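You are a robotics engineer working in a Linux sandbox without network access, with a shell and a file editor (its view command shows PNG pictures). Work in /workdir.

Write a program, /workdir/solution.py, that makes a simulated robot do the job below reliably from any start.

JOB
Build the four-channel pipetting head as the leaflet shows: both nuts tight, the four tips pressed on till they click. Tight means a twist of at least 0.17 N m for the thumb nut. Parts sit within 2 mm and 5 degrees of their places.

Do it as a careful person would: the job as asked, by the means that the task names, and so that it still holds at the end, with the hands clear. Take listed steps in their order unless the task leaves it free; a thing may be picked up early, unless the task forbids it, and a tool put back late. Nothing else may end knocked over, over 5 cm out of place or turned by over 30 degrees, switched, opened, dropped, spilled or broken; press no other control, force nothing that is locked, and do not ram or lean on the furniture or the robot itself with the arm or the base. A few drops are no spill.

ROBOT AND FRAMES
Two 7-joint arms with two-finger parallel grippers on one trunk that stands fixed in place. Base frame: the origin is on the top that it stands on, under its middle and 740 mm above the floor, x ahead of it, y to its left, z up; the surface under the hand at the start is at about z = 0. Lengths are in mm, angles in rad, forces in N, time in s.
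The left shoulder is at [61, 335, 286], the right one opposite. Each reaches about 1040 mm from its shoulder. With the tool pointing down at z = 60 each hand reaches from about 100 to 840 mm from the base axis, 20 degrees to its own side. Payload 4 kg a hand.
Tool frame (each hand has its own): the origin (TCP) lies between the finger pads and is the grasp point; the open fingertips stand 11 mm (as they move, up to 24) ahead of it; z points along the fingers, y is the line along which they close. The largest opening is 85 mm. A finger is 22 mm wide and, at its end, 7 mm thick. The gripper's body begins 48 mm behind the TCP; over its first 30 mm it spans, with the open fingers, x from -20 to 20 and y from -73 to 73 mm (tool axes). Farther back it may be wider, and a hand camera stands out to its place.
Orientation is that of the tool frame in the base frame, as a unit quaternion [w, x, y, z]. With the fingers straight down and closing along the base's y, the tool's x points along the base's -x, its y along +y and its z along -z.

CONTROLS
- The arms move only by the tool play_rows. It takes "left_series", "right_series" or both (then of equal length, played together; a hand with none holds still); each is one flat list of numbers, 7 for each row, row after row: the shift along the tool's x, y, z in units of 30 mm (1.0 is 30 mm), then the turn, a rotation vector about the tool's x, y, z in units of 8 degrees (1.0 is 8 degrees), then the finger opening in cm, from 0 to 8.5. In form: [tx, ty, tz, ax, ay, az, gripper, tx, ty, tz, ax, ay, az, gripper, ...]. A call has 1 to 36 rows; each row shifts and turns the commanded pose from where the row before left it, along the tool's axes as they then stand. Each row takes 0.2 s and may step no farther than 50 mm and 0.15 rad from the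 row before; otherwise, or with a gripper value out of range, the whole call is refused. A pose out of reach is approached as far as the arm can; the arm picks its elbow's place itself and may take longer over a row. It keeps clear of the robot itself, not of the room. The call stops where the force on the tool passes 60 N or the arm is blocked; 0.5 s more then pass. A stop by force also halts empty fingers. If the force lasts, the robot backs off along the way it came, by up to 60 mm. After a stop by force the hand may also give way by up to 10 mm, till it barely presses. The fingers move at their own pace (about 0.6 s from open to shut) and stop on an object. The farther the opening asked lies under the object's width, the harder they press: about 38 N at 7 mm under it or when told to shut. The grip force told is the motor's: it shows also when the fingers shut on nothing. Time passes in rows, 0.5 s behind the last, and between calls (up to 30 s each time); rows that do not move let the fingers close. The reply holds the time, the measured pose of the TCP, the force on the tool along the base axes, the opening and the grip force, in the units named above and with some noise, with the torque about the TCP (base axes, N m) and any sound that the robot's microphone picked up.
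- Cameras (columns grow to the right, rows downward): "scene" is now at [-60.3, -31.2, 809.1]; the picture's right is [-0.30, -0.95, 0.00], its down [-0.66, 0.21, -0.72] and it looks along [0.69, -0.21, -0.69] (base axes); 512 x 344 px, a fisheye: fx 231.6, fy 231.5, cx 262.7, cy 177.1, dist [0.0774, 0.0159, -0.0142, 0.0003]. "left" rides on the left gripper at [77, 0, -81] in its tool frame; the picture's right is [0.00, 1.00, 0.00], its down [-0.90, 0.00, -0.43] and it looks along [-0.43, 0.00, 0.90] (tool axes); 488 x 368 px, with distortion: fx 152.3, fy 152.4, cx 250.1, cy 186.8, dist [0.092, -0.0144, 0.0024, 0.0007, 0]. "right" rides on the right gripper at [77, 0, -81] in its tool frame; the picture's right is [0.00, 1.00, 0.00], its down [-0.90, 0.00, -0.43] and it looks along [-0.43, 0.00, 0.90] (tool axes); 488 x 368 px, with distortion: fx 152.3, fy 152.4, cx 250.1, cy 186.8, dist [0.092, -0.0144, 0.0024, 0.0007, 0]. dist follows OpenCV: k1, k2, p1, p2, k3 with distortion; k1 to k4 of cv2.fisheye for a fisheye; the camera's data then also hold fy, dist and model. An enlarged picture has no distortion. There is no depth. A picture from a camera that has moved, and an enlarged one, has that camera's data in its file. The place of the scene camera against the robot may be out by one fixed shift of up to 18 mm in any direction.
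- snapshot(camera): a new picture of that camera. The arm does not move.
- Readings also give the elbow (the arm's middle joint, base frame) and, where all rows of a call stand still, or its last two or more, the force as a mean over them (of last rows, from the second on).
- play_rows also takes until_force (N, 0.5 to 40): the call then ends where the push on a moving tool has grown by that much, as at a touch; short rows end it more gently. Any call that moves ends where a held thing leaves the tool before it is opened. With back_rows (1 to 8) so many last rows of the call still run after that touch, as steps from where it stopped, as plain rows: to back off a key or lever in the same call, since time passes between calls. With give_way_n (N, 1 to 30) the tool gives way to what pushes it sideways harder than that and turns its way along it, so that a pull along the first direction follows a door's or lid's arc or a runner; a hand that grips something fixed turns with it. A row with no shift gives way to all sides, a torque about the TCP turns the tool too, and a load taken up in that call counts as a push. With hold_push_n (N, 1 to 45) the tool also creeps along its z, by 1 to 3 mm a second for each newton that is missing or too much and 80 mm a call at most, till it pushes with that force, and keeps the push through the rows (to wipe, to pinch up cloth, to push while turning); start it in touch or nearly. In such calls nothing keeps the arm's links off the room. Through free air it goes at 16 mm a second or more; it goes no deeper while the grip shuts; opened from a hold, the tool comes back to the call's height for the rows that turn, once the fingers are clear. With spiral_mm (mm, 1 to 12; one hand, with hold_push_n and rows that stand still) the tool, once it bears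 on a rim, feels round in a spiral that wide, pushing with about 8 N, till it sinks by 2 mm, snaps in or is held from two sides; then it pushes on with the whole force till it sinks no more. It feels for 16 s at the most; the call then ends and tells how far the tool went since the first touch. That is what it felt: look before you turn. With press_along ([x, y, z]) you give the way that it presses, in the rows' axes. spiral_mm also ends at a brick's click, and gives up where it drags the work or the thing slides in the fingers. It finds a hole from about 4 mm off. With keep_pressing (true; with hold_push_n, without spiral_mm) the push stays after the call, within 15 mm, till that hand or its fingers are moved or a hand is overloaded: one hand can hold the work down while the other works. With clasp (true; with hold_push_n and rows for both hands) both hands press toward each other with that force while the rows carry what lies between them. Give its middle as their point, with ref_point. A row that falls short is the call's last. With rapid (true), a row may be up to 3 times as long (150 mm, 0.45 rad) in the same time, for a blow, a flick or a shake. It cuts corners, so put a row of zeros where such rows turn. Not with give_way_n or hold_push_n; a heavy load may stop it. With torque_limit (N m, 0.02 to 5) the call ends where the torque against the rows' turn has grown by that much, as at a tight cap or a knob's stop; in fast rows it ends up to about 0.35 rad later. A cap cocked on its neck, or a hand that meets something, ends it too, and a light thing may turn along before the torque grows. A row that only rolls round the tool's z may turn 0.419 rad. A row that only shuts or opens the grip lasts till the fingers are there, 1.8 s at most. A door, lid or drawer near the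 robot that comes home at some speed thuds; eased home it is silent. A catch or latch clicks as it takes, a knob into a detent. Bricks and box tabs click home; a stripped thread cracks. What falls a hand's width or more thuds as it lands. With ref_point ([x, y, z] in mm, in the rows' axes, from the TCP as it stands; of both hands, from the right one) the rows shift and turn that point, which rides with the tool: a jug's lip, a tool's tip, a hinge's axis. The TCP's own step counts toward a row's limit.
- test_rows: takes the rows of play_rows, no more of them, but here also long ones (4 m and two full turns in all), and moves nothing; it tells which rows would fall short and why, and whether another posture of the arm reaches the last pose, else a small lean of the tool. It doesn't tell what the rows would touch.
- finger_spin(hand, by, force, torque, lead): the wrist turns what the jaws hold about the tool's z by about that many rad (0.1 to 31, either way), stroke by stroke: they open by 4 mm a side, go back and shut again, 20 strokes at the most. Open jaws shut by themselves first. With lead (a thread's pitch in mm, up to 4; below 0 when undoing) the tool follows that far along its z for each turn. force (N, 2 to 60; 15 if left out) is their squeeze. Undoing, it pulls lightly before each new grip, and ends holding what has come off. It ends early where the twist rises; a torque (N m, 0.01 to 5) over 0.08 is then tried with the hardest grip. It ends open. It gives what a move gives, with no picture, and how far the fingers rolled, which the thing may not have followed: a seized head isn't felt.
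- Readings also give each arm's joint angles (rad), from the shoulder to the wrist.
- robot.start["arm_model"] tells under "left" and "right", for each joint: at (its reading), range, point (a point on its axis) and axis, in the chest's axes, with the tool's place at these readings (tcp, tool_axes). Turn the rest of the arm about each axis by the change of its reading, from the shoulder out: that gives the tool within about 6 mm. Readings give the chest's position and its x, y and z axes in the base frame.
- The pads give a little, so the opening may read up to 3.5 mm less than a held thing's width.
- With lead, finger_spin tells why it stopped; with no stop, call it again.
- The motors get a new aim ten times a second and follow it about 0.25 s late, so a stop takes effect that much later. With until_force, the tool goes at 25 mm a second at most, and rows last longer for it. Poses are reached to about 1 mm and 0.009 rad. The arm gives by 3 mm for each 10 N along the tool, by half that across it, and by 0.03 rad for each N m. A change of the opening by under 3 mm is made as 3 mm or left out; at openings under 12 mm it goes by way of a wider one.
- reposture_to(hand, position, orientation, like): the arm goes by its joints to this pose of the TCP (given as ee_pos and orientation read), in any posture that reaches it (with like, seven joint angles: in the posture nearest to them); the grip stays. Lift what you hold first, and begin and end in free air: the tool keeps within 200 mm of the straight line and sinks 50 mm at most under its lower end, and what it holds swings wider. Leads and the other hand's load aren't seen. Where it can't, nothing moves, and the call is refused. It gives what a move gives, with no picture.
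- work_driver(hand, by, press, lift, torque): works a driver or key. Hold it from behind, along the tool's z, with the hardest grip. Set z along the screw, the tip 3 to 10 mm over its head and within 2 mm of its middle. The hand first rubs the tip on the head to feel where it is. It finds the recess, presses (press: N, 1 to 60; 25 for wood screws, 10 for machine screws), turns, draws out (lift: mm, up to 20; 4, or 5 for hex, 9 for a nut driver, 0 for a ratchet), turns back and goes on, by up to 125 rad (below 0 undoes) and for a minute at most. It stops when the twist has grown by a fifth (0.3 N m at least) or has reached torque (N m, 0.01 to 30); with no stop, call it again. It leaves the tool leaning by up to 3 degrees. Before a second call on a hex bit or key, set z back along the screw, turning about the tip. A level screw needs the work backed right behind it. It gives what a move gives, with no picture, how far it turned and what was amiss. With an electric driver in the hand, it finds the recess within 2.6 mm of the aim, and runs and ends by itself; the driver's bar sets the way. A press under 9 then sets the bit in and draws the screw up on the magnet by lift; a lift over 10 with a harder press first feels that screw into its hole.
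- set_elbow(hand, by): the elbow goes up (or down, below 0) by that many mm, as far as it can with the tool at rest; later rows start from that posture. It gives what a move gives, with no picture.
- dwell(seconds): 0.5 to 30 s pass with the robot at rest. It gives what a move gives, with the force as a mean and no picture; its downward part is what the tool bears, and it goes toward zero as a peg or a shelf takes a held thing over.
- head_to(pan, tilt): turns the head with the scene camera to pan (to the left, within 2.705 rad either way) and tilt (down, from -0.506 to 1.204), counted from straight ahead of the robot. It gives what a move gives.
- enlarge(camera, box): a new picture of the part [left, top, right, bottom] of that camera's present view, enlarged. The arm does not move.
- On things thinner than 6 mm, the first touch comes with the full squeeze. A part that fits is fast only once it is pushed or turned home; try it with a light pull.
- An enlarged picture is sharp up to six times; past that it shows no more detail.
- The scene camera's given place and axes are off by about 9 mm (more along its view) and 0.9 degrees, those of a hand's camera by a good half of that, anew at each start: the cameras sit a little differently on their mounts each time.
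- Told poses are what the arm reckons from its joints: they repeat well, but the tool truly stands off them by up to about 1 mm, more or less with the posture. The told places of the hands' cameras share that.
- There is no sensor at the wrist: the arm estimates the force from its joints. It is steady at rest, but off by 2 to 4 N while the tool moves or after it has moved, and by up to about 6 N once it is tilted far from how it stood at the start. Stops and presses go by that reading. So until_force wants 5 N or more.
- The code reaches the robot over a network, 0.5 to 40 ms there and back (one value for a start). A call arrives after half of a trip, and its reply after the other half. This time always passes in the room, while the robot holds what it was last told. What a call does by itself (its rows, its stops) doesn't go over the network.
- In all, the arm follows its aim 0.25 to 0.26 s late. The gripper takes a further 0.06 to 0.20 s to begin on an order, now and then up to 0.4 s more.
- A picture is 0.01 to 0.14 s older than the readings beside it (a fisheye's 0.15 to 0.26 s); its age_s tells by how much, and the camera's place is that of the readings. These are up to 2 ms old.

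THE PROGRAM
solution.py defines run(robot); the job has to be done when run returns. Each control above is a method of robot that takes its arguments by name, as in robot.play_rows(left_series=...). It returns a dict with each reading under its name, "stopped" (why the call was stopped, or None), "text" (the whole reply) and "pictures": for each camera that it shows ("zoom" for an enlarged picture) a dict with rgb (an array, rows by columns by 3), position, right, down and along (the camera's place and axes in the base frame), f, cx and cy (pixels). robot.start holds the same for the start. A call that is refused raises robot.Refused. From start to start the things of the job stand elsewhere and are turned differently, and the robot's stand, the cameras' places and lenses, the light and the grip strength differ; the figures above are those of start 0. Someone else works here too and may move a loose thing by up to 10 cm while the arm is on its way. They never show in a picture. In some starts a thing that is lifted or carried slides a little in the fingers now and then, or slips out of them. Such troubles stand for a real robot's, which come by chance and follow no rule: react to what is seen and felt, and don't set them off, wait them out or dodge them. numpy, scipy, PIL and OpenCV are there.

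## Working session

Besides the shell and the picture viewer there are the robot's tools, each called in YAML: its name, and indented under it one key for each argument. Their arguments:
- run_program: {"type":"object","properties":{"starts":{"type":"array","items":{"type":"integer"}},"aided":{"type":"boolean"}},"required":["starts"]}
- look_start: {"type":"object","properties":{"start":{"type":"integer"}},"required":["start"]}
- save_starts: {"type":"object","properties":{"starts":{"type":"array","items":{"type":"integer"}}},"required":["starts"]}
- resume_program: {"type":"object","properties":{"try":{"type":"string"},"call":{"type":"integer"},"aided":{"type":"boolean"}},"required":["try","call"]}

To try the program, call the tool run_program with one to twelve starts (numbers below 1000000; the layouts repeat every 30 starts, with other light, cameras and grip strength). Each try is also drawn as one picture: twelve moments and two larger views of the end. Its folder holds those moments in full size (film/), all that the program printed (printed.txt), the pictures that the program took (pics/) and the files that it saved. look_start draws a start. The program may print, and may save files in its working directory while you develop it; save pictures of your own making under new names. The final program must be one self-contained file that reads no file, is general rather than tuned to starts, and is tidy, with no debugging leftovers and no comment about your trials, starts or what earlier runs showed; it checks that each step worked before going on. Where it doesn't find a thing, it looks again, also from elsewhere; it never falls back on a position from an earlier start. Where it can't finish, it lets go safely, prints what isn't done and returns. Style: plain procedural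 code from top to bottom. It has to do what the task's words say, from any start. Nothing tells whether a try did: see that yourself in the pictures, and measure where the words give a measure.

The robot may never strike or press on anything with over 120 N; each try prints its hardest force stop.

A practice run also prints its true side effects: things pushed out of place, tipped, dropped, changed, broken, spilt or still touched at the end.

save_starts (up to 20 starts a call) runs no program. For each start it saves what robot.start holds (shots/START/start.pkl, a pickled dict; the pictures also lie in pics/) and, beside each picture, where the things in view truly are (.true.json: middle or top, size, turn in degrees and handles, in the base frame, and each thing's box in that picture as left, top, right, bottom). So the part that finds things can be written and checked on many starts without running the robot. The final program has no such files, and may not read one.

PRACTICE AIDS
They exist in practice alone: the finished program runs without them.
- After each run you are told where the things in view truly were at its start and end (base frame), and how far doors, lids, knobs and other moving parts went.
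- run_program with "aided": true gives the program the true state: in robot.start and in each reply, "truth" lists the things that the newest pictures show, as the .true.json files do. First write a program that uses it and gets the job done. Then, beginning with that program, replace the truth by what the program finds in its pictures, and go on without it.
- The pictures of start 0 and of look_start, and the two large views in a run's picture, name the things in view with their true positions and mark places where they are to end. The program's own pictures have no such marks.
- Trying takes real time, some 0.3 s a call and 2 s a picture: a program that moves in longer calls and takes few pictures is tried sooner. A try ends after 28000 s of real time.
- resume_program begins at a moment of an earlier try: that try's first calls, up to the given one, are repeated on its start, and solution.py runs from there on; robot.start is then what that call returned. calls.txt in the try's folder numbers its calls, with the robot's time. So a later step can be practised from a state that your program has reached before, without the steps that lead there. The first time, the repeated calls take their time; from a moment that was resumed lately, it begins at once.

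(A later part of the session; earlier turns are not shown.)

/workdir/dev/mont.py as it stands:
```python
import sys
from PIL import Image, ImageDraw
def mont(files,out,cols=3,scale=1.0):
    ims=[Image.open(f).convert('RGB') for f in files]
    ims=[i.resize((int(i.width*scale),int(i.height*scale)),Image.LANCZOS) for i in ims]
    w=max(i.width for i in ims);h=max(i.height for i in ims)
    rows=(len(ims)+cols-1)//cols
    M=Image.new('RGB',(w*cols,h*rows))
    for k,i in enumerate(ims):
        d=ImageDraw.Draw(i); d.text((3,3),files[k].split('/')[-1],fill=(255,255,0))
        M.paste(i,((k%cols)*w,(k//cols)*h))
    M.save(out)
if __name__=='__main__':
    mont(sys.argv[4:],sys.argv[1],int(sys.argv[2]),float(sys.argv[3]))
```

```bash
cd /workdir; d=$(ls -d runs/* | tail -1); cat $d/printed.txt; ls $d/pics
```

```text
/workdir/runs/003_start0
left [400, 250, 300] [-0.2  0.  -0.1] [ 0.002  0.    -0.002] 1.5 None [] 1.16 [0.7, 0.4, -0.1] [-0.185, 0.145, -0.473, 1.745, 0.066, 1.269, 2.838]
clock: 1.5
left_ee_pos: [399.8, 250.0, 299.9]
left_orientation: [0.0, -0.001, 1.0, -0.001]
left_ft_force: [0.7, 0.4, -0.1]
left_torque: [0.06, -0.01, -0.04]
left_opening: 85.2
left_finger_force: 0.1
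left_joint angles: [-0.185, 0.145, -0.473, 1.745, 0.066, 1.269, 2.838]
left_elbow: [115.0, 347.0, 702.9]
right_ee_pos: [492.6, -230.5, 305.1]
right_orientation: [0.001, -0.001, 1.0, 0.001]
right_ft_force: [0.4, 0.2, -0.2]
right_torque: [-0.02, 0.05, -0.07]
right_opening: 85.2
right_finger_force: 0.0
right_joint angles: [-0.396, 0.503, -1.002, 1.44, 0.424, 1.424, 2.534]
right_elbow: [240.0, -414.0, 657.2]
left joints allow a turn about the tool's z of: [0.175, -5.934]
chest position: [-0.0, 0.0, 285.7]
chest axes: [[1.0, 0.0001, 0.0], [-0.0001, 1.0, 0.0], [0.0, 0.0, 1.0]]
head pan, tilt: [-0.304, 0.766]
{'stopped': None, 'clock': 1.5, 'left_ee_pos': [399.8, 250.0, 299.9], 'left_orientation': [0.0, -0.001, 1.0, -0.001], 'left_ft_force': [0.7, 0.4, -0.1], 'left_torque': [0.06, -0.01, -0.04], 'left_opening': 85.2, 'left_finger_force': 0.1, 'left_joint angles': [-0.185, 0.145, -0.473, 1.745, 0.066, 1.269, 2.838], 'left_elbow': [115.0, 347.0, 702.9], 'right_ee_pos': [492.6, -230.5, 305.1], 'right_orientation': [0.001, -0.001, 1.0, 0.001], 'right_ft_force': [0.4, 0.2, -0.2], 'right_torque': [-0.02, 0.05, -0.07], 'right_opening': 85.2, 'right_finger_force': 0.0, 'right_joint angles': [-0.396, 0.503, -1.002, 1.44, 0.424, 1.424, 2.534], 'right_elbow': [240.0, -414.0, 657.2], "left joints allow a turn about the tool's z of": [0.175, -5.934], 'chest position': [-0.0, 0.0, 285.7], 'chest axes': [[1.0, 0.0001, 0.0], [-0.0001, 1.0, 0.0], [0.0, 0.0, 1.0]], 'head pan, tilt': [-0.304, 0.766]}
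[400.0, 249.5, 299.9] [-0.001, -0.001, 1.0, 0.0] 2.2
[400.0, 249.5, 299.8] [-0.001, -0.001, 1.0, 0.0] 2.9
[400.0, 249.5, 299.9] [-0.001, -0.001, 1.0, 0.0] 3.7
[400.0, 249.5, 299.9] [-0.001, -0.001, 1.0, 0.0] 4.4
[400.0, 249.5, 299.9] [-0.001, -0.001, 1.0, 0.0] 5.1
[399.1, 249.9, 299.6] [-0.001, -0.001, 1.0, 0.0] 5.8
[399.2, 249.9, 299.7] [-0.001, -0.001, 1.0, 0.0] 6.6
[399.2, 249.9, 299.6] [-0.001, -0.001, 1.0, 0.0] 7.3
[399.2, 249.9, 299.6] [-0.001, -0.001, 1.0, 0.0] 8.0
[399.2, 249.9, 299.6] [-0.001, -0.001, 1.0, 0.0] 8.8
[399.2, 249.9, 299.6] [-0.001, -0.001, 1.0, 0.0] 9.5
[399.2, 249.9, 299.6] [-0.001, -0.001, 1.0, 0.0] 10.2
[399.2, 249.9, 299.6] [-0.001, -0.001, 1.0, 0.0] 10.9
[400.1, 249.7, 299.7] [-0.001, -0.001, 1.0, 0.0] 11.7
[400.0, 249.8, 299.7] [-0.001, -0.001, 1.0, 0.0] 12.4
[400.0, 249.8, 299.7] [-0.001, -0.001, 1.0, 0.0] 13.9
left [400, 260, 280] [-0.2  0.6 -0.1] [ 0.     0.004 -0.002] 14.7 None [] 0.75 [-0.1, 1.3, -1.3] [-0.202, 0.157, -0.463, 1.798, 0.073, 1.206, 2.859]
left [400, 260, 280] [0.7 0.  0.1] [ 0.004 -0.006  0.006] 15.4 None [] 0.69 [0.3, 1.5, -0.4] [-0.206, 0.152, -0.463, 1.803, 0.072, 1.196, 2.871]
left [400, 260, 280] [-0.2 -0.3  0.2] [-0.008 -0.002 -0.002] 16.1 None [] 1.24 [-0.1, 1.9, -0.5] [-0.194, 0.155, -0.464, 1.799, 0.084, 1.204, 2.845]
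left [400, 260, 280] [-0.1 -0.3  0.1] [ 0.     0.002 -0.002] 16.8 None [] 0.65 [0.1, 1.9, -0.6] [-0.201, 0.157, -0.463, 1.798, 0.073, 1.204, 2.855]
right [350, -60, 300] [ 0.   0.3 -0.3] [ 0.    -0.004 -0.002] 18.7 None [] 1.31 [0.2, 0.4, -1.2] [0.016, 0.389, -1.037, 1.604, 0.344, 1.344, 2.044]
right [350, -60, 160] [-0.3 -0.6 -0.4] [0.002 0.004 0.   ] 20.2 None [] 0.94 [0.5, 1.9, -0.5] [0.126, 0.56, -0.902, 1.874, 0.529, 0.969, 1.876]
0.8278865814208984 taken {'position': array([274.6, -60.8, 240.8]), 'right': array([-1.0e-04,  1.0e+00, -1.4e-03]), 'down': array([9.040e-01, 8.000e-04, 4.274e-01]), 'along': array([ 0.4274, -0.0012, -0.904 ]), 'f': 152.3, 'cx': 250.1, 'cy': 186.8, 'fy': 152.4, 'dist': array([ 0.092 , -0.0144,  0.0024,  0.0007,  0.    ]), 'model': 'radial', 'age_s': 0.109}
0.5137913227081299 2.13 times; it has an f, cx and cy of its own dict_keys(['stopped', 'text', '2.13 times; it has an f, cx and cy of its own', 'truth', 'pictures'])
000_left.json
000_left.png
000_right.json
000_right.png
000_scene.json
000_scene.png
027_right.json
027_right.png
028_zoom.json
028_zoom.png
029_zoom.json
029_zoom.png
030_zoom.json
030_zoom.png
031_zoom.json
031_zoom.png
```

```bash
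cd /workdir; python3 dev/mont.py /tmp/m.png 3 1.0 runs/003_start0/pics/0[23]*.png; for f in runs/003_start0/pics/0[23]*.json; do cat $f; echo; done; python3 -c "
from PIL import Image;import glob
for f in sorted(glob.glob('runs/003_start0/pics/0[23]*.png')): print(Image.open(f).size)"
```

```text
{"position": [274.6, -60.8, 240.8], "right": [-0.0001, 1.0, -0.0014], "down": [0.904, 0.0008, 0.4274], "along": [0.4274, -0.0012, -0.904], "f": 152.3, "cx": 250.1, "cy": 186.8, "fy": 152.4, "dist": [0.092, -0.0144, 0.0024, 0.0007, 0], "model": "radial", "age_s": 0.109}
{"position": [274.6, -60.9, 240.8], "right": [-0.0001, 1.0, -0.0013], "down": [0.904, 0.0007, 0.4275], "along": [0.4275, -0.0012, -0.904], "f": 324.3, "cx": 255.7, "cy": 366.9, "age_s": 0.106}
{"position": [274.6, -60.9, 240.8], "right": [-0.0001, 1.0, -0.0012], "down": [0.9039, 0.0007, 0.4276], "along": [0.4276, -0.0011, -0.9039], "f": 947.7, "cx": 280.9, "cy": 766.3, "age_s": 0.093}
{"position": [274.6, -60.9, 240.9], "right": [-0.0001, 1.0, -0.0011], "down": [0.9039, 0.0006, 0.4276], "along": [0.4277, -0.001, -0.9039], "f": 1895.3, "cx": 318.8, "cy": 1296.6, "age_s": 0.1}
{"position": [274.6, -60.9, 240.9], "right": [-0.0001, 1.0, -0.0011], "down": [0.9039, 0.0006, 0.4277], "along": [0.4277, -0.001, -0.9039], "f": 266.5, "cx": 244.5, "cy": 301.4, "age_s": 0.106}
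(488, 368)
(488, 372)
(488, 372)
(488, 372)
(488, 372)
```

View /tmp/m.png

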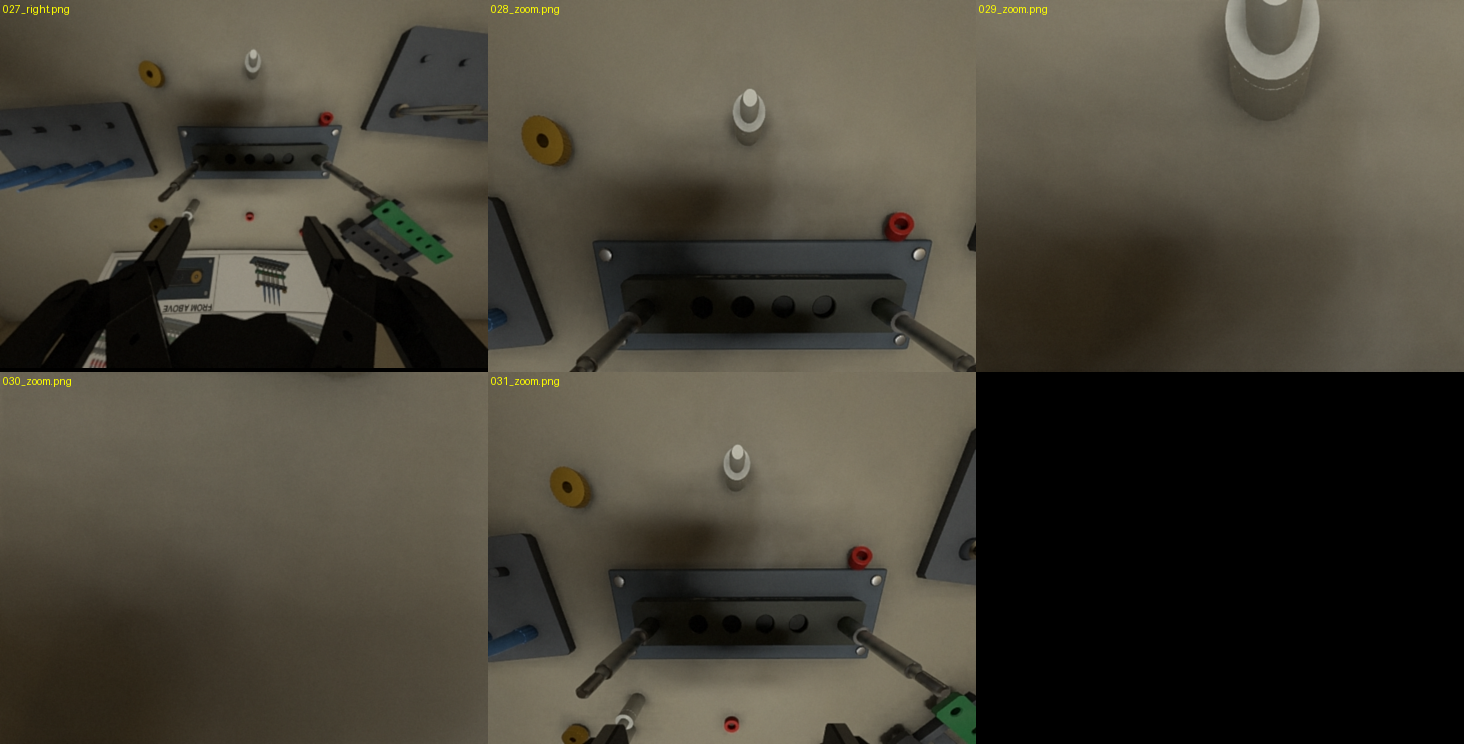

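```bash
cd /workdir; cat > dev/xlib.py <<'E'
import numpy as np, pickle, time, os, cv2, json
from scipy.spatial.transform import Rotation as Rot
np.set_printoptions(precision=2,suppress=True,linewidth=200)
D=np.diag([-1.,1,-1])
S={}
def down(yaw=0,pitch=0,roll=0):
    return Rot.from_euler('z',yaw,degrees=True).as_matrix()@Rot.from_euler('y',-pitch,degrees=True).as_matrix()@Rot.from_euler('x',roll,degrees=True).as_matrix()@D
def init(robot):
    S['robot']=robot;S['r']=robot.start;S['g']={'left':8.5,'right':8.5};S['log']=[]
def pose(h):
    r=S['r'];q=r[h+'_orientation']
    return np.array(r[h+'_ee_pos']),Rot.from_quat([q[1],q[2],q[3],q[0]]).as_matrix()
def rows(p0,R0,p1,R1,g,step=40,astep=0.13):
    rv=Rot.from_matrix(R0.T@R1).as_rotvec()
    n=int(max(1,np.ceil(np.linalg.norm(p1-p0)/step),np.ceil(np.linalg.norm(rv)/astep)))
    out=[];R=R0
    for i in range(n):
        out+=list(R.T@(p1-p0)/n/30)+list(rv/n/np.radians(8))+[g]
        R=R@Rot.from_rotvec(rv/n).as_matrix()
    return [float(x) for x in out]
def go(h,p,R=None,g=None,step=40,quiet=False,extra=0,**kw):
    p0,R0=pose(h)
    if R is None:R=R0
    if g is None:g=S['g'][h]
    S['g'][h]=g
    r=S['r']=S['robot'].play_rows(**{h+'_series':rows(p0,R0,np.array(p,float),R,g,step)+[0,0,0,0,0,0,g]*extra},**kw)
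    p1,R1=pose(h)
    if not quiet: print(h,np.array(p),p1-p,np.round(Rot.from_matrix(R.T@R1).as_rotvec()*1000),r['clock'],r['stopped'],r[h+'_ft_force'],r[h+'_opening'],r[h+'_joint angles'])
    return r
def campose(h):
    p,R=pose(h)
    return p+R@[77,0,-81],R@np.array([[0,1,0],[-.903,0,-.429],[-.429,0,.903]]).T
def zoom(h,P,mm,tag=''):
    c,A=campose(h);v=A.T@(np.array(P,float)-c)
    k=S['robot'].start['pictures'][h]
    uv=cv2.projectPoints(v[None],np.zeros(3),np.zeros(3),np.array([[k['f'],0,k['cx']],[0,k['fy'],k['cy']],[0,0,1]]),k['dist'])[0].ravel()
    w=max(40,mm/2*k['f']/v[2]);hh=w*.75
    u=np.clip(uv[0],w,488-w);vv=np.clip(uv[1],hh,368-hh)
    r=S['robot'].enlarge(camera=h,box=[float(u-w),float(vv-hh),float(u+w),float(vv+hh)])
    z=r['pictures']['zoom'];z['tag']=tag;z['hand']=h;z['pose']=pose(h);S['log'].append(z)
    return z
def save():
    pickle.dump(S['log'],open('log.pkl','wb'))
E
cat > dev/b.sh <<'E'
#!/bin/bash
cat "$@" > /workdir/solution.py
E
chmod +x dev/b.sh
cat > dev/t1.py <<'E'
def run(robot):
    init(robot)
    go('left',[300,300,250],D)
    h='right'
    # side view of base
    go(h,[350,-60,250],D)
    go(h,[250,-58,150],down(0,30))
    zoom(h,[330,-60,60],260)
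    zoom(h,[330,-135,60],170)
    zoom(h,[330,-135,110],60)
    zoom(h,[330,-135,50],60)
    zoom(h,[228,-55,32],90)
    go(h,[400,-60,180],D)
    zoom(h,[330,-60,25],110)
    zoom(h,[330,-135,125],30)
    go(h,[400,-60,250],D)
    go(h,[290,-280,200],D)
    go(h,[290,-280,130],down(0,30))
    zoom(h,[345,-277,50],140)
    zoom(h,[345,-277,25],50)
    zoom(h,[345,-277,75],50)
    go(h,[290,-280,200],D)
    go(h,[400,-250,200],D)
    go(h,[400,-200,110],down(0,20))
    zoom(h,[418,-157,32],100)
    zoom(h,[418,-157,50],40)
    zoom(h,[480,-205,7],40)
    h='left'
    go(h,[230,190,200],D)
    go(h,[230,190,120],down(0,30))
    zoom(h,[283,190,45],140)
    zoom(h,[286,211,20],40)
    zoom(h,[286,211,75],40)
    go(h,[230,190,200],D)
    go(h,[540,180,200],D)
    go(h,[540,180,120],down(-38))
    zoom(h,[490,205,22],220)
    zoom(h,[469,223,22],100)
    zoom(h,[516,186,22],100)
    go(h,[520,100,120],D)
    go(h,[520,47,40],D)
    zoom(h,[484,47,5],30)
    save()
E
dev/b.sh dev/xlib.py dev/t1.py
```

```text
(no output)
```

run_program:
  starts: [0]

```text
start 0: the program ran to its end; ended at 28 s after 37 calls; force stops 0; side effects: none; picture: runs/004_start0/film.png
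truly, at the start (base frame, mm): piston middle [291.0, 253.0, 46.0], turned 83.0 degrees; seal ring middle [282.0, 45.0, 8.0], turned -56.0 degrees; cylinder middle [255.0, -422.0, 32.0], turned -51.0 degrees; piston middle [286.0, 211.0, 46.0], turned 83.0 degrees; seal ring middle [447.0, -59.0, 5.0], turned 108.0 degrees; cylinder middle [418.0, -157.0, 32.0], turned -79.0 degrees; piston middle [281.0, 169.0, 46.0], turned 83.0 degrees; cylinder middle [228.0, -55.0, 32.0], turned -164.0 degrees; piston middle [276.0, 128.0, 46.0], turned 83.0 degrees; seal ring middle [484.0, 47.0, 5.0], turned -108.0 degrees; cylinder middle [456.0, -173.0, 32.0], turned -114.0 degrees; guide plate middle [469.0, 223.0, 18.0], turned -128.0 degrees; clamp plate middle [516.0, 186.0, 18.0], turned -128.0 degrees; pipette tip middle [341.0, -235.0, 54.0], turned 95.0 degrees; pipette tip middle [345.0, -277.0, 54.0], turned 95.0 degrees; pipette tip middle [349.0, -319.0, 54.0], turned 95.0 degrees
truly, at the end (base frame, mm): piston middle [291.0, 253.0, 46.0], turned 83.0 degrees; seal ring middle [282.0, 45.0, 8.0], turned -56.0 degrees; cylinder middle [255.0, -422.0, 32.0], turned -51.0 degrees; piston middle [286.0, 211.0, 46.0], turned 83.0 degrees; seal ring middle [447.0, -59.0, 5.0], turned 108.0 degrees; cylinder middle [418.0, -157.0, 32.0], turned -79.0 degrees; piston middle [281.0, 169.0, 46.0], turned 83.0 degrees; cylinder middle [228.0, -55.0, 32.0], turned -164.0 degrees; piston middle [276.0, 128.0, 46.0], turned 83.0 degrees; seal ring middle [484.0, 47.0, 5.0], turned -108.0 degrees; cylinder middle [456.0, -173.0, 32.0], turned -114.0 degrees; guide plate middle [469.0, 223.0, 18.0], turned -128.0 degrees; clamp plate middle [516.0, 186.0, 18.0], turned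 -128.0 degrees; pipette tip middle [341.0, -235.0, 54.0], turned 95.0 degrees; pipette tip middle [345.0, -277.0, 54.0], turned 95.0 degrees; pipette tip middle [349.0, -319.0, 54.0], turned 95.0 degrees
left [300 300 250] [ 0.2 -0.2  0.1] [ 2.  0. -2.] 2.0 None [0.6, 0.6, 0.9] 85.2 [-0.155, -0.084, -0.248, 2.133, -0.024, 1.089, 3.06]
right [350 -60 250] [-0.6 -0.1 -0.2] [ 0. -2. -2.] 3.9 None [1.0, 2.5, 0.2] 85.2 [0.042, 0.436, -1.004, 1.717, 0.394, 1.204, 1.997]
right [250 -58 150] [-0.2 -0.6  0.5] [0. 4. 0.] 5.8 None [1.2, 0.0, -2.4] 85.2 [1.047, 0.319, -0.473, 2.321, 1.028, 0.799, 0.803]
right [400 -60 180] [0.7 0.1 0.6] [-4.  4. -2.] 7.8 None [0.7, 2.4, 0.1] 85.2 [0.065, 0.618, -0.937, 1.719, 0.55, 1.093, 1.967]
right [400 -60 250] [-0.8  0.2 -0.5] [ 0. -2.  0.] 8.8 None [0.7, 1.4, -0.5] 85.2 [0.031, 0.534, -0.997, 1.599, 0.466, 1.265, 2.033]
right [ 290 -280  200] [-0.5 -0.6  0.2] [ 6. -6.  8.] 11.1 None [1.4, 1.3, -1.7] 85.2 [-1.164, -0.009, -1.332, 2.248, -0.003, 0.89, 2.969]
right [ 290 -280  130] [ 0.1  0.5 35.4] [  4. 261.  -1.] 12.6 None [1.2, 1.8, -0.6] 85.2 [-0.661, -0.145, -0.845, 2.525, -0.126, 0.456, 3.056]
right [ 290 -280  200] [ 0.3 -0.5 -0.2] [-2. -8.  0.] 13.8 None [0.2, 1.3, -1.0] 85.2 [-0.672, -0.012, -0.852, 2.257, -0.012, 0.885, 2.969]
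right [ 400 -250  200] [ 0.   0.4 -0.3] [ 2.  4. -2.] 15.1 None [-0.9, 0.6, -1.5] 85.2 [-0.414, 0.342, -0.824, 1.95, 0.302, 0.981, 2.588]
right [ 400 -200  110] [-0.3  0.4 -0.1] [-4. -1.  1.] 16.9 None [0.3, 2.0, -0.8] 85.2 [0.372, 0.33, -0.157, 2.374, 1.03, 0.251, 1.649]
left [230 190 200] [-0.9  0.7 -0.2] [ 0. -8.  6.] 18.4 None [0.6, 1.2, 0.7] 85.2 [0.075, -0.063, -0.572, 2.299, -0.038, 0.892, 2.527]
left [230 190 120] [-0.4  0.7 37.6] [ -4. 245.   1.] 19.9 None [-0.2, 0.9, 0.9] 85.2 [-0.195, -0.098, -1.091, 2.531, 0.283, 0.499, 2.002]
left [230 190 200] [-0.3 -0.9  0.1] [6. 2. 4.] 21.2 None [1.3, 0.9, 0.6] 85.2 [-0.103, -0.058, -0.73, 2.288, -0.056, 0.897, 2.555]
left [540 180 200] [ 1.7  1.9 -0.8] [-2. 10. -4.] 23.3 None [0.5, 0.6, -0.3] 85.2 [-0.019, 0.621, -0.532, 1.442, 0.323, 1.176, 2.578]
left [540 180 120] [0.2 0.1 0.5] [-8. -6.  1.] 25.2 None [1.3, 1.5, -0.5] 85.2 [-0.141, 0.789, -0.773, 1.567, 0.621, 1.038, 3.0]
left [520 100 120] [-0.4  0.1  0. ] [ 2. -2. -2.] 27.0 None [1.0, 0.6, -0.5] 85.2 [0.098, 0.764, -0.628, 1.524, 0.499, 1.014, 2.279]
left [520  47  40] [-0.3 -1.3 -0.3] [0. 4. 0.] 28.1 None [-0.2, 1.4, -0.3] 85.2 [0.243, 0.929, -0.559, 1.475, 0.567, 0.908, 2.164]
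```

```bash
cd /workdir; d=$(ls -d runs/* | tail -1); ls $d/pics/*zoom.png | head -12 | xargs python3 dev/mont.py /tmp/m.png 4 1.0;  ls $d/pics/*zoom.png | tail -n +13 | xargs python3 dev/mont.py /tmp/m2.png 4 1.0
```

```text
(no output)
```

View /tmp/m.png

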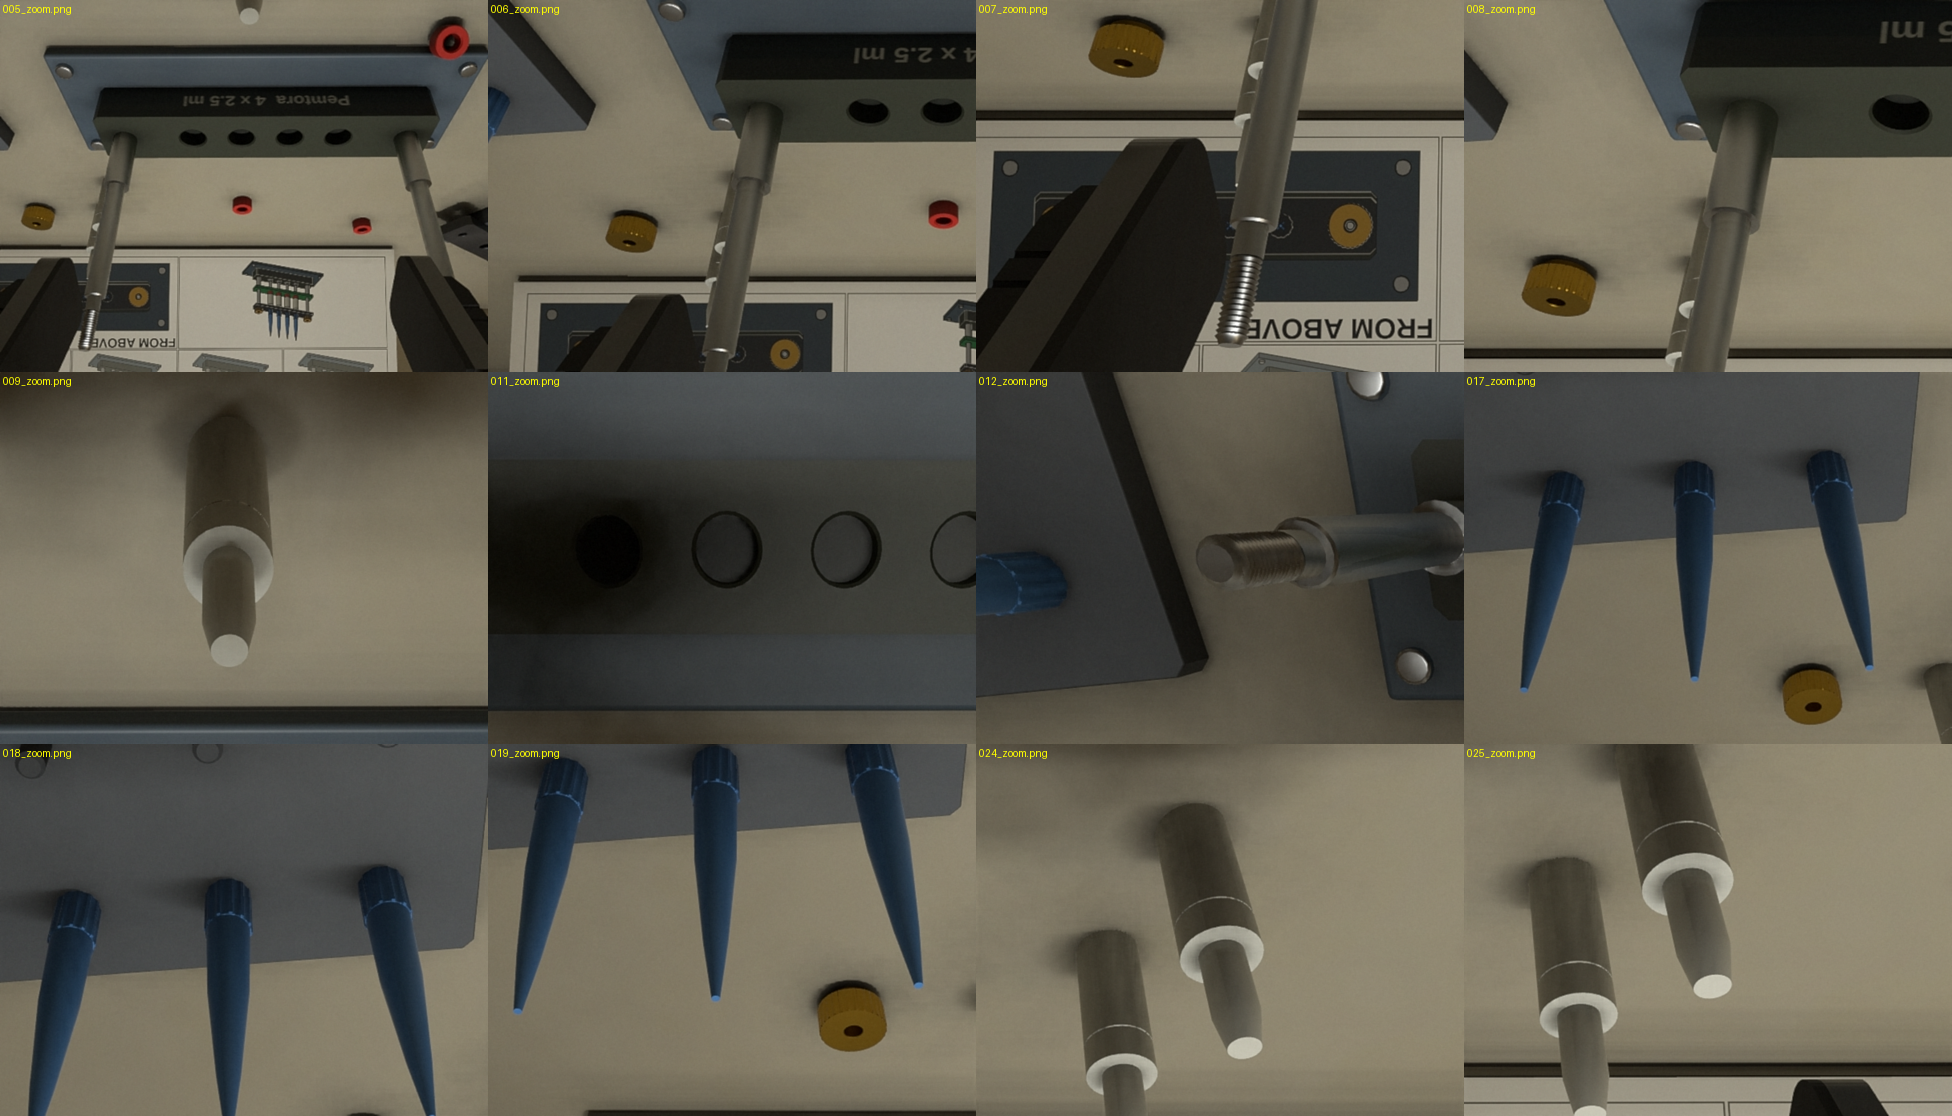

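View /tmp/m2.png

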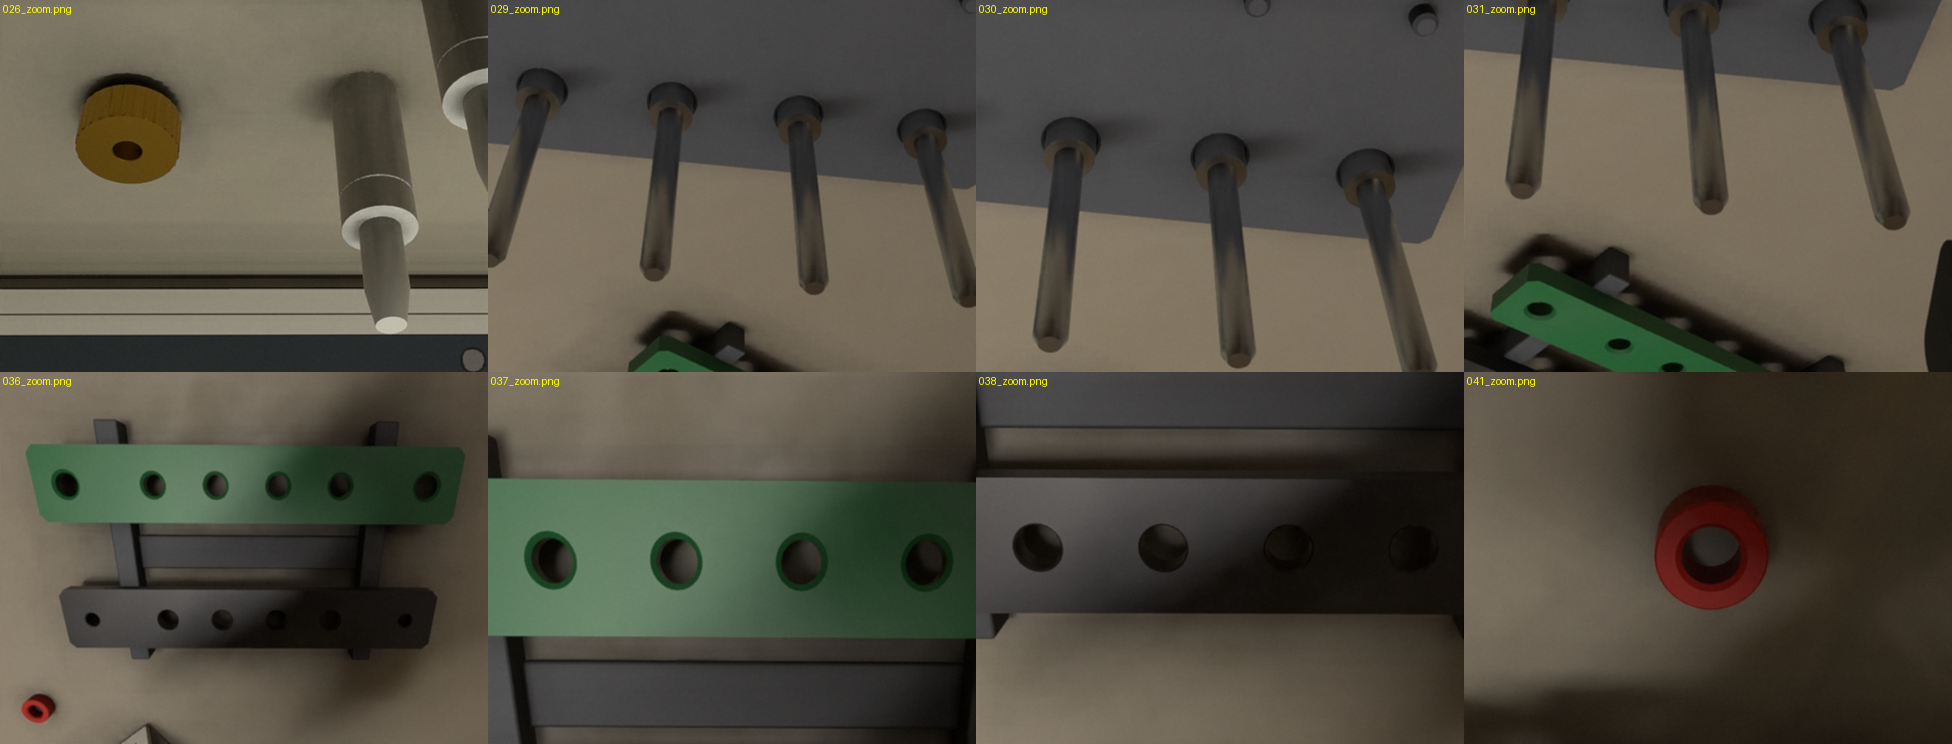

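```bash
cd /workdir; cat > dev/t2.py <<'E'
def run(robot):
    init(robot)
    go('left',[300,300,250],D)
    h='right'
    go(h,[350,-60,250],down(90))
    go(h,[330,-60,200],down(90))
    p0,R0=pose(h)
    cum=np.zeros(3)
    f=open('o.txt','w')
    def st(d,n=1,extra=0):
        nonlocal cum
        d=np.array(d,float);cum=cum+d
        S['r']=robot.play_rows(right_series=([float(x) for x in d/30/n]+[0,0,0,8.5])*n+[0,0,0,0,0,0,8.5]*extra)
        p,R=pose(h)
        print(d,'cum',cum,'meas',R0.T@(p-p0),np.round(Rot.from_matrix(R0.T@R).as_rotvec()*1000),S['r']['right_joint angles'],S['r'][h+'_ft_force'],file=f)
    st([0,0,0])
    for i in range(10): st([0.3,0,0])
    for i in range(10): st([-0.3,0,0])
    st([0,0,0],1,10)
    for i in range(6): st([0,0.5,0])
    for i in range(6): st([0,-1,0])
    for i in range(4):
        st([0,0,10]);st([0,0,-10])
    for i in range(4):
        st([0,0,10],5);st([0,0,-10],5)
    for i in range(3):
        st([0,0,10],5,5);st([0,0,-10],5,5)
    for i in range(3):
        st([20,0,0]);st([-20,0,0])
E
dev/b.sh dev/xlib.py dev/t2.py
```

```text
(no output)
```

run_program:
  starts: [0]
  aided: true

```text
start 0: the program ran to its end; ended at 70 s after 65 calls; force stops 0; side effects: none; picture: runs/005_start0/film.png
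truly, at the start (base frame, mm): piston middle [291.0, 253.0, 46.0], turned 83.0 degrees; seal ring middle [282.0, 45.0, 8.0], turned -56.0 degrees; cylinder middle [255.0, -422.0, 32.0], turned -51.0 degrees; piston middle [286.0, 211.0, 46.0], turned 83.0 degrees; seal ring middle [447.0, -59.0, 5.0], turned 108.0 degrees; cylinder middle [418.0, -157.0, 32.0], turned -79.0 degrees; piston middle [281.0, 169.0, 46.0], turned 83.0 degrees; cylinder middle [228.0, -55.0, 32.0], turned -164.0 degrees; piston middle [276.0, 128.0, 46.0], turned 83.0 degrees; seal ring middle [484.0, 47.0, 5.0], turned -108.0 degrees; cylinder middle [456.0, -173.0, 32.0], turned -114.0 degrees; guide plate middle [469.0, 223.0, 18.0], turned -128.0 degrees; clamp plate middle [516.0, 186.0, 18.0], turned -128.0 degrees; pipette tip middle [341.0, -235.0, 54.0], turned 95.0 degrees; pipette tip middle [345.0, -277.0, 54.0], turned 95.0 degrees; pipette tip middle [349.0, -319.0, 54.0], turned 95.0 degrees
truly, at the end (base frame, mm): piston middle [291.0, 253.0, 46.0], turned 83.0 degrees; seal ring middle [282.0, 45.0, 8.0], turned -56.0 degrees; cylinder middle [255.0, -422.0, 32.0], turned -51.0 degrees; piston middle [286.0, 211.0, 46.0], turned 83.0 degrees; seal ring middle [447.0, -59.0, 5.0], turned 108.0 degrees; cylinder middle [418.0, -157.0, 32.0], turned -79.0 degrees; piston middle [281.0, 169.0, 46.0], turned 83.0 degrees; seal ring middle [161.0, 266.0, 5.0], turned 165.0 degrees; cylinder middle [228.0, -55.0, 32.0], turned -164.0 degrees; piston middle [276.0, 128.0, 46.0], turned 83.0 degrees; seal ring middle [484.0, 47.0, 5.0], turned -108.0 degrees; cylinder middle [456.0, -173.0, 32.0], turned -114.0 degrees; guide plate middle [469.0, 223.0, 18.0], turned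 -128.0 degrees; clamp plate middle [516.0, 186.0, 18.0], turned -128.0 degrees; pipette tip middle [341.0, -235.0, 54.0], turned 95.0 degrees; pipette tip middle [345.0, -277.0, 54.0], turned 95.0 degrees
left [300 300 250] [ 0.1 -0.1  0.1] [ 2.  0. -2.] 2.0 None [0.7, 0.5, 0.7] 85.2 [-0.154, -0.084, -0.246, 2.133, -0.024, 1.091, 3.061]
right [350 -60 250] [-0.6  0.1  0.1] [ 4. -1. -1.] 5.1 None [1.2, 1.2, -0.5] 85.2 [-0.086, 0.929, -1.726, 1.716, 0.918, 1.606, 3.019]
right [330 -60 200] [ 0.4 -0.2 -0.6] [-1.  1.  6.] 6.0 None [0.1, 1.0, -0.8] 85.2 [-0.066, 0.97, -1.667, 1.848, 0.967, 1.492, 2.922]
```

```bash
cd /workdir; d=$(ls -d runs/* | tail -1); cat $d/o.txt
```

```text
[0. 0. 0.] cum [0. 0. 0.] meas [-0.1 -0.3 -0.5] [-1. -1. -0.] [-0.068, 0.97, -1.667, 1.847, 0.967, 1.492, 2.923] [0.4, 0.8, -0.7]
[0.3 0.  0. ] cum [0.3 0.  0. ] meas [-0.1 -0.3 -0.5] [-1. -1. -0.] [-0.068, 0.97, -1.667, 1.847, 0.967, 1.492, 2.923] [0.4, 0.8, -0.7]
[0.3 0.  0. ] cum [0.6 0.  0. ] meas [ 0.7 -0.1 -0.4] [-1. -1. -0.] [-0.072, 0.97, -1.669, 1.85, 0.965, 1.492, 2.923] [0.4, 1.2, -0.7]
[0.3 0.  0. ] cum [0.9 0.  0. ] meas [ 0.6 -0.1 -0.4] [-1. -1. -0.] [-0.07, 0.97, -1.669, 1.85, 0.965, 1.492, 2.923] [0.4, 1.3, -0.6]
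[0.3 0.  0. ] cum [1.2 0.  0. ] meas [ 0.6 -0.1 -0.4] [-1. -1. -0.] [-0.07, 0.97, -1.669, 1.85, 0.965, 1.492, 2.923] [0.5, 1.3, -0.7]
[0.3 0.  0. ] cum [1.5 0.  0. ] meas [ 0.6 -0.1 -0.4] [-1. -1. -0.] [-0.07, 0.97, -1.669, 1.85, 0.965, 1.492, 2.923] [0.5, 1.3, -0.6]
[0.3 0.  0. ] cum [1.8 0.  0. ] meas [ 1.9   0.19 -0.6 ] [-1. -1. -0.] [-0.073, 0.97, -1.67, 1.854, 0.965, 1.492, 2.922] [0.5, 1.5, -1.0]
[0.3 0.  0. ] cum [2.1 0.  0. ] meas [ 1.9   0.19 -0.6 ] [-1. -1. -0.] [-0.073, 0.97, -1.67, 1.854, 0.965, 1.492, 2.922] [0.5, 1.5, -1.1]
[0.3 0.  0. ] cum [2.4 0.  0. ] meas [ 1.9   0.19 -0.6 ] [-1. -1. -0.] [-0.073, 0.97, -1.67, 1.854, 0.965, 1.492, 2.922] [0.5, 1.5, -1.1]
[0.3 0.  0. ] cum [2.7 0.  0. ] meas [ 3.1  -0.62 -0.6 ] [-1. -1. -0.] [-0.079, 0.97, -1.672, 1.854, 0.965, 1.492, 2.925] [0.5, 1.9, -1.0]
[0.3 0.  0. ] cum [3. 0. 0.] meas [ 3.   -0.52 -0.5 ] [-1. -1. -0.] [-0.077, 0.97, -1.672, 1.854, 0.965, 1.492, 2.925] [0.5, 1.9, -1.1]
[-0.3  0.   0. ] cum [2.7 0.  0. ] meas [ 3.1  -0.52 -0.6 ] [-1. -1. -0.] [-0.077, 0.97, -1.672, 1.854, 0.965, 1.492, 2.925] [0.5, 2.0, -1.1]
[-0.3  0.   0. ] cum [2.4 0.  0. ] meas [ 3.1  -0.52 -0.5 ] [-1. -1. -0.] [-0.077, 0.97, -1.672, 1.854, 0.965, 1.492, 2.925] [0.5, 1.9, -1.1]
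[-0.3  0.   0. ] cum [2.1 0.  0. ] meas [ 2.1  -0.81 -0.5 ] [-1. -1. -0.] [-0.075, 0.97, -1.67, 1.852, 0.965, 1.492, 2.925] [0.4, 1.8, -1.4]
[-0.3  0.   0. ] cum [1.8 0.  0. ] meas [ 2.1  -0.81 -0.5 ] [-1. -1. -0.] [-0.075, 0.97, -1.67, 1.852, 0.965, 1.492, 2.925] [0.4, 1.9, -1.4]
[-0.3  0.   0. ] cum [1.5 0.  0. ] meas [ 2.1  -0.81 -0.5 ] [-1. -1. -0.] [-0.075, 0.97, -1.67, 1.852, 0.965, 1.492, 2.925] [0.4, 1.7, -1.4]
[-0.3  0.   0. ] cum [1.2 0.  0. ] meas [ 0.6 -0.2 -0.4] [-1. -1. -3.] [-0.07, 0.97, -1.669, 1.85, 0.965, 1.492, 2.923] [0.5, 1.6, -1.2]
[-0.3  0.   0. ] cum [0.9 0.  0. ] meas [ 0.7 -0.3 -0.3] [-1. -1. -0.] [-0.072, 0.97, -1.669, 1.85, 0.965, 1.492, 2.923] [0.5, 1.5, -1.3]
[-0.3  0.   0. ] cum [0.6 0.  0. ] meas [ 0.7 -0.3 -0.3] [-1. -1. -0.] [-0.072, 0.97, -1.669, 1.85, 0.965, 1.492, 2.923] [0.5, 1.6, -1.2]
[-0.3  0.   0. ] cum [0.3 0.  0. ] meas [ 0.7 -0.3 -0.3] [-1. -1. -0.] [-0.072, 0.97, -1.669, 1.85, 0.965, 1.492, 2.923] [0.5, 1.5, -1.2]
[-0.3  0.   0. ] cum [-0.  0.  0.] meas [-0.1 -0.5 -0.1] [-1. -1. -3.] [-0.068, 0.97, -1.667, 1.848, 0.967, 1.492, 2.923] [0.5, 1.7, -1.0]
[0. 0. 0.] cum [-0.  0.  0.] meas [-0.1 -0.5 -0.2] [-1. -1. -0.] [-0.068, 0.97, -1.667, 1.848, 0.967, 1.492, 2.923] [0.5, 1.7, -1.0]
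[0.  0.5 0. ] cum [-0.   0.5  0. ] meas [-0.2  0.3 -1.2] [-1. -1. -0.] [-0.068, 0.969, -1.669, 1.848, 0.963, 1.492, 2.922] [0.2, 2.0, -0.4]
[0.  0.5 0. ] cum [-0.  1.  0.] meas [-0.29  1.   -0.4 ] [-1. -1. -0.] [-0.066, 0.969, -1.667, 1.85, 0.965, 1.491, 2.92] [0.4, 1.7, -0.7]
[0.  0.5 0. ] cum [-0.   1.5  0. ] meas [-0.29  1.   -0.6 ] [-1. -1. -0.] [-0.066, 0.969, -1.667, 1.85, 0.965, 1.491, 2.92] [0.5, 1.7, -0.7]
[0.  0.5 0. ] cum [-0.  2.  0.] meas [-0.29  1.   -0.6 ] [-1. -1. -0.] [-0.066, 0.969, -1.667, 1.85, 0.965, 1.491, 2.92] [0.4, 1.6, -0.7]
[0.  0.5 0. ] cum [-0.   2.5  0. ] meas [ 0.41  2.1  -0.5 ] [-1. -1. -0.] [-0.068, 0.967, -1.669, 1.854, 0.963, 1.489, 2.916] [0.6, 1.7, -0.6]
[0.  0.5 0. ] cum [-0.  3.  0.] meas [ 0.31  2.2  -0.4 ] [-1. -1. -0.] [-0.068, 0.967, -1.669, 1.854, 0.963, 1.489, 2.916] [0.6, 1.8, -0.6]
[ 0. -1.  0.] cum [-0.  2.  0.] meas [ 0.31  2.2  -0.4 ] [-1. -1. -0.] [-0.068, 0.967, -1.669, 1.854, 0.963, 1.489, 2.916] [0.6, 1.8, -0.5]
[ 0. -1.  0.] cum [-0.  1.  0.] meas [-0.39  1.   -0.4 ] [-1. -1. -3.] [-0.066, 0.969, -1.667, 1.85, 0.965, 1.491, 2.92] [0.4, 1.5, -1.0]
[ 0. -1.  0.] cum [-0.  0.  0.] meas [-0.1  0.  -0.2] [-1. -1. -0.] [-0.068, 0.97, -1.667, 1.848, 0.965, 1.491, 2.922] [-0.1, 1.2, -0.9]
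[ 0. -1.  0.] cum [-0. -1.  0.] meas [ 0.2 -0.9 -0.2] [-1. -1. -0.] [-0.07, 0.97, -1.667, 1.848, 0.967, 1.492, 2.925] [-0.3, 1.2, -1.2]
[ 0. -1.  0.] cum [-0. -2.  0.] meas [-0.41 -2.1  -1.4 ] [-1. -1. -3.] [-0.068, 0.97, -1.665, 1.841, 0.965, 1.494, 2.929] [-0.2, 1.6, -1.1]
[ 0. -1.  0.] cum [-0. -3.  0.] meas [ 0.08 -3.1  -1.1 ] [-1. -1. -0.] [-0.07, 0.972, -1.665, 1.841, 0.967, 1.496, 2.932] [-0.6, 1.5, -1.0]
[ 0.  0. 10.] cum [-0. -3. 10.] meas [-0.33 -3.11  8.7 ] [-1. -1. -0.] [-0.066, 0.984, -1.649, 1.857, 0.983, 1.477, 2.922] [0.1, 1.1, -0.1]
[  0.   0. -10.] cum [-0. -3.  0.] meas [ 0.28 -3.   -0.3 ] [-1. -1. -0.] [-0.072, 0.97, -1.663, 1.843, 0.967, 1.492, 2.932] [0.9, 1.7, -0.4]
[ 0.  0. 10.] cum [-0. -3. 10.] meas [ 0.07 -3.21  9.7 ] [-1. -1. -0.] [-0.066, 0.983, -1.648, 1.859, 0.984, 1.473, 2.922] [0.5, 1.5, 0.3]
[  0.   0. -10.] cum [-0. -3.  0.] meas [ 0.29 -2.8  -0.7 ] [-1. -1. -0.] [-0.072, 0.969, -1.663, 1.843, 0.965, 1.491, 2.934] [1.5, 0.7, -0.5]
[ 0.  0. 10.] cum [-0. -3. 10.] meas [-0.33 -3.21  9.  ] [-1. -1. -0.] [-0.066, 0.981, -1.646, 1.859, 0.983, 1.473, 2.923] [1.0, 1.5, 0.5]
[  0.   0. -10.] cum [-0. -3.  0.] meas [ 0.28 -2.8  -0.5 ] [-1. -1. -0.] [-0.07, 0.977, -1.672, 1.843, 0.972, 1.501, 2.925] [1.5, 1.6, 0.1]
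[ 0.  0. 10.] cum [-0. -3. 10.] meas [-0.43 -2.81  8.9 ] [-1. -1. -0.] [-0.065, 0.99, -1.656, 1.857, 0.988, 1.484, 2.915] [1.1, 1.5, 0.9]
[  0.   0. -10.] cum [-0. -3.  0.] meas [-0.21 -2.9  -1.  ] [-1. -1. -0.] [-0.07, 0.976, -1.67, 1.841, 0.97, 1.499, 2.927] [0.5, 2.4, -0.7]
[ 0.  0. 10.] cum [-0. -3. 10.] meas [-0.53 -3.51  9.39] [-1. -1. -0.] [-0.065, 0.99, -1.653, 1.857, 0.988, 1.482, 2.916] [-0.2, 1.3, -0.6]
[  0.   0. -10.] cum [-0. -3.  0.] meas [ 0.48 -3.5  -0.7 ] [-1. -1. -0.] [-0.072, 0.976, -1.669, 1.841, 0.97, 1.497, 2.93] [0.1, 2.1, -1.8]
[ 0.  0. 10.] cum [-0. -3. 10.] meas [-0.13 -3.21  9.  ] [-1. -1. -0.] [-0.066, 0.986, -1.653, 1.859, 0.986, 1.48, 2.918] [0.0, 1.7, -0.3]
[  0.   0. -10.] cum [-0. -3.  0.] meas [ 0.39 -2.8  -0.8 ] [-1. -1. -0.] [-0.072, 0.974, -1.667, 1.843, 0.969, 1.496, 2.93] [0.1, 1.4, -1.6]
[ 0.  0. 10.] cum [-0. -3. 10.] meas [-0.03 -3.41  9.2 ] [-1. -1. -0.] [-0.066, 0.986, -1.651, 1.859, 0.986, 1.478, 2.92] [0.6, 1.2, 0.2]
[  0.   0. -10.] cum [-0. -3.  0.] meas [ 0.28 -3.2  -0.8 ] [-1. -1. -0.] [-0.072, 0.972, -1.665, 1.841, 0.969, 1.494, 2.932] [1.3, 1.5, 0.2]
[ 0.  0. 10.] cum [-0. -3. 10.] meas [-0.33 -3.61  9.39] [-1. -1. -0.] [-0.066, 0.984, -1.649, 1.857, 0.984, 1.477, 2.922] [1.3, 1.4, 1.1]
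[  0.   0. -10.] cum [-0. -3.  0.] meas [-0.12 -3.6  -0.81] [-1. -1. -0.] [-0.07, 0.97, -1.663, 1.841, 0.967, 1.494, 2.934] [1.6, 2.0, -0.3]
[ 0.  0. 10.] cum [-0. -3. 10.] meas [-0.33 -3.71  9.39] [-1. -1. -0.] [-0.066, 0.983, -1.648, 1.857, 0.984, 1.475, 2.923] [2.3, 1.9, 0.3]
[  0.   0. -10.] cum [-0. -3.  0.] meas [ 0.08 -3.   -0.3 ] [-1. -1. -0.] [-0.072, 0.969, -1.662, 1.843, 0.965, 1.491, 2.934] [1.1, 2.0, -0.7]
[ 0.  0. 10.] cum [-0. -3. 10.] meas [-0.23 -3.21  9.4 ] [-1. -1. -0.] [-0.066, 0.981, -1.646, 1.859, 0.983, 1.473, 2.923] [1.0, 1.4, -0.1]
[  0.   0. -10.] cum [-0. -3.  0.] meas [-0.62 -3.1  -0.71] [-1. -1. -0.] [-0.07, 0.967, -1.66, 1.841, 0.965, 1.491, 2.934] [0.2, 2.3, -1.0]
[ 0.  0. 10.] cum [-0. -3. 10.] meas [-0.33 -3.21  9.1 ] [-1. -1. -0.] [-0.065, 0.99, -1.656, 1.857, 0.988, 1.484, 2.916] [0.4, 1.5, -0.3]
[  0.   0. -10.] cum [-0. -3.  0.] meas [ 0.08 -3.2  -0.9 ] [-1. -1. -0.] [-0.07, 0.976, -1.67, 1.841, 0.97, 1.499, 2.929] [0.3, 2.0, -1.1]
[20.  0.  0.] cum [20. -3.  0.] meas [19.98 -3.41 -0.88] [-0. -3. -0.] [-0.131, 0.972, -1.698, 1.883, 0.965, 1.496, 2.939] [-0.3, 3.0, -2.3]
[-20.   0.   0.] cum [ 0. -3.  0.] meas [ 0.19 -2.8  -0.9 ] [-3.  0. -0.] [-0.068, 0.974, -1.665, 1.841, 0.967, 1.497, 2.93] [0.4, 1.4, -0.6]
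[20.  0.  0.] cum [20. -3.  0.] meas [20.18 -3.31 -0.88] [ 1. -4. -0.] [-0.133, 0.97, -1.695, 1.885, 0.962, 1.491, 2.941] [-0.6, 1.4, 0.0]
[-20.   0.   0.] cum [ 0. -3.  0.] meas [ 0.08 -2.9  -0.6 ] [-3.  0. -0.] [-0.07, 0.97, -1.663, 1.84, 0.965, 1.494, 2.934] [-0.7, 0.1, -0.9]
[20.  0.  0.] cum [20. -3.  0.] meas [20.18 -3.61 -0.78] [-0. -3. -0.] [-0.134, 0.967, -1.691, 1.885, 0.96, 1.487, 2.944] [0.0, 1.8, -0.3]
[-20.   0.   0.] cum [ 0. -3.  0.] meas [-0.02 -2.9  -0.3 ] [-3.  0. -3.] [-0.07, 0.967, -1.66, 1.841, 0.963, 1.491, 2.934] [-0.4, 1.4, -0.8]
```

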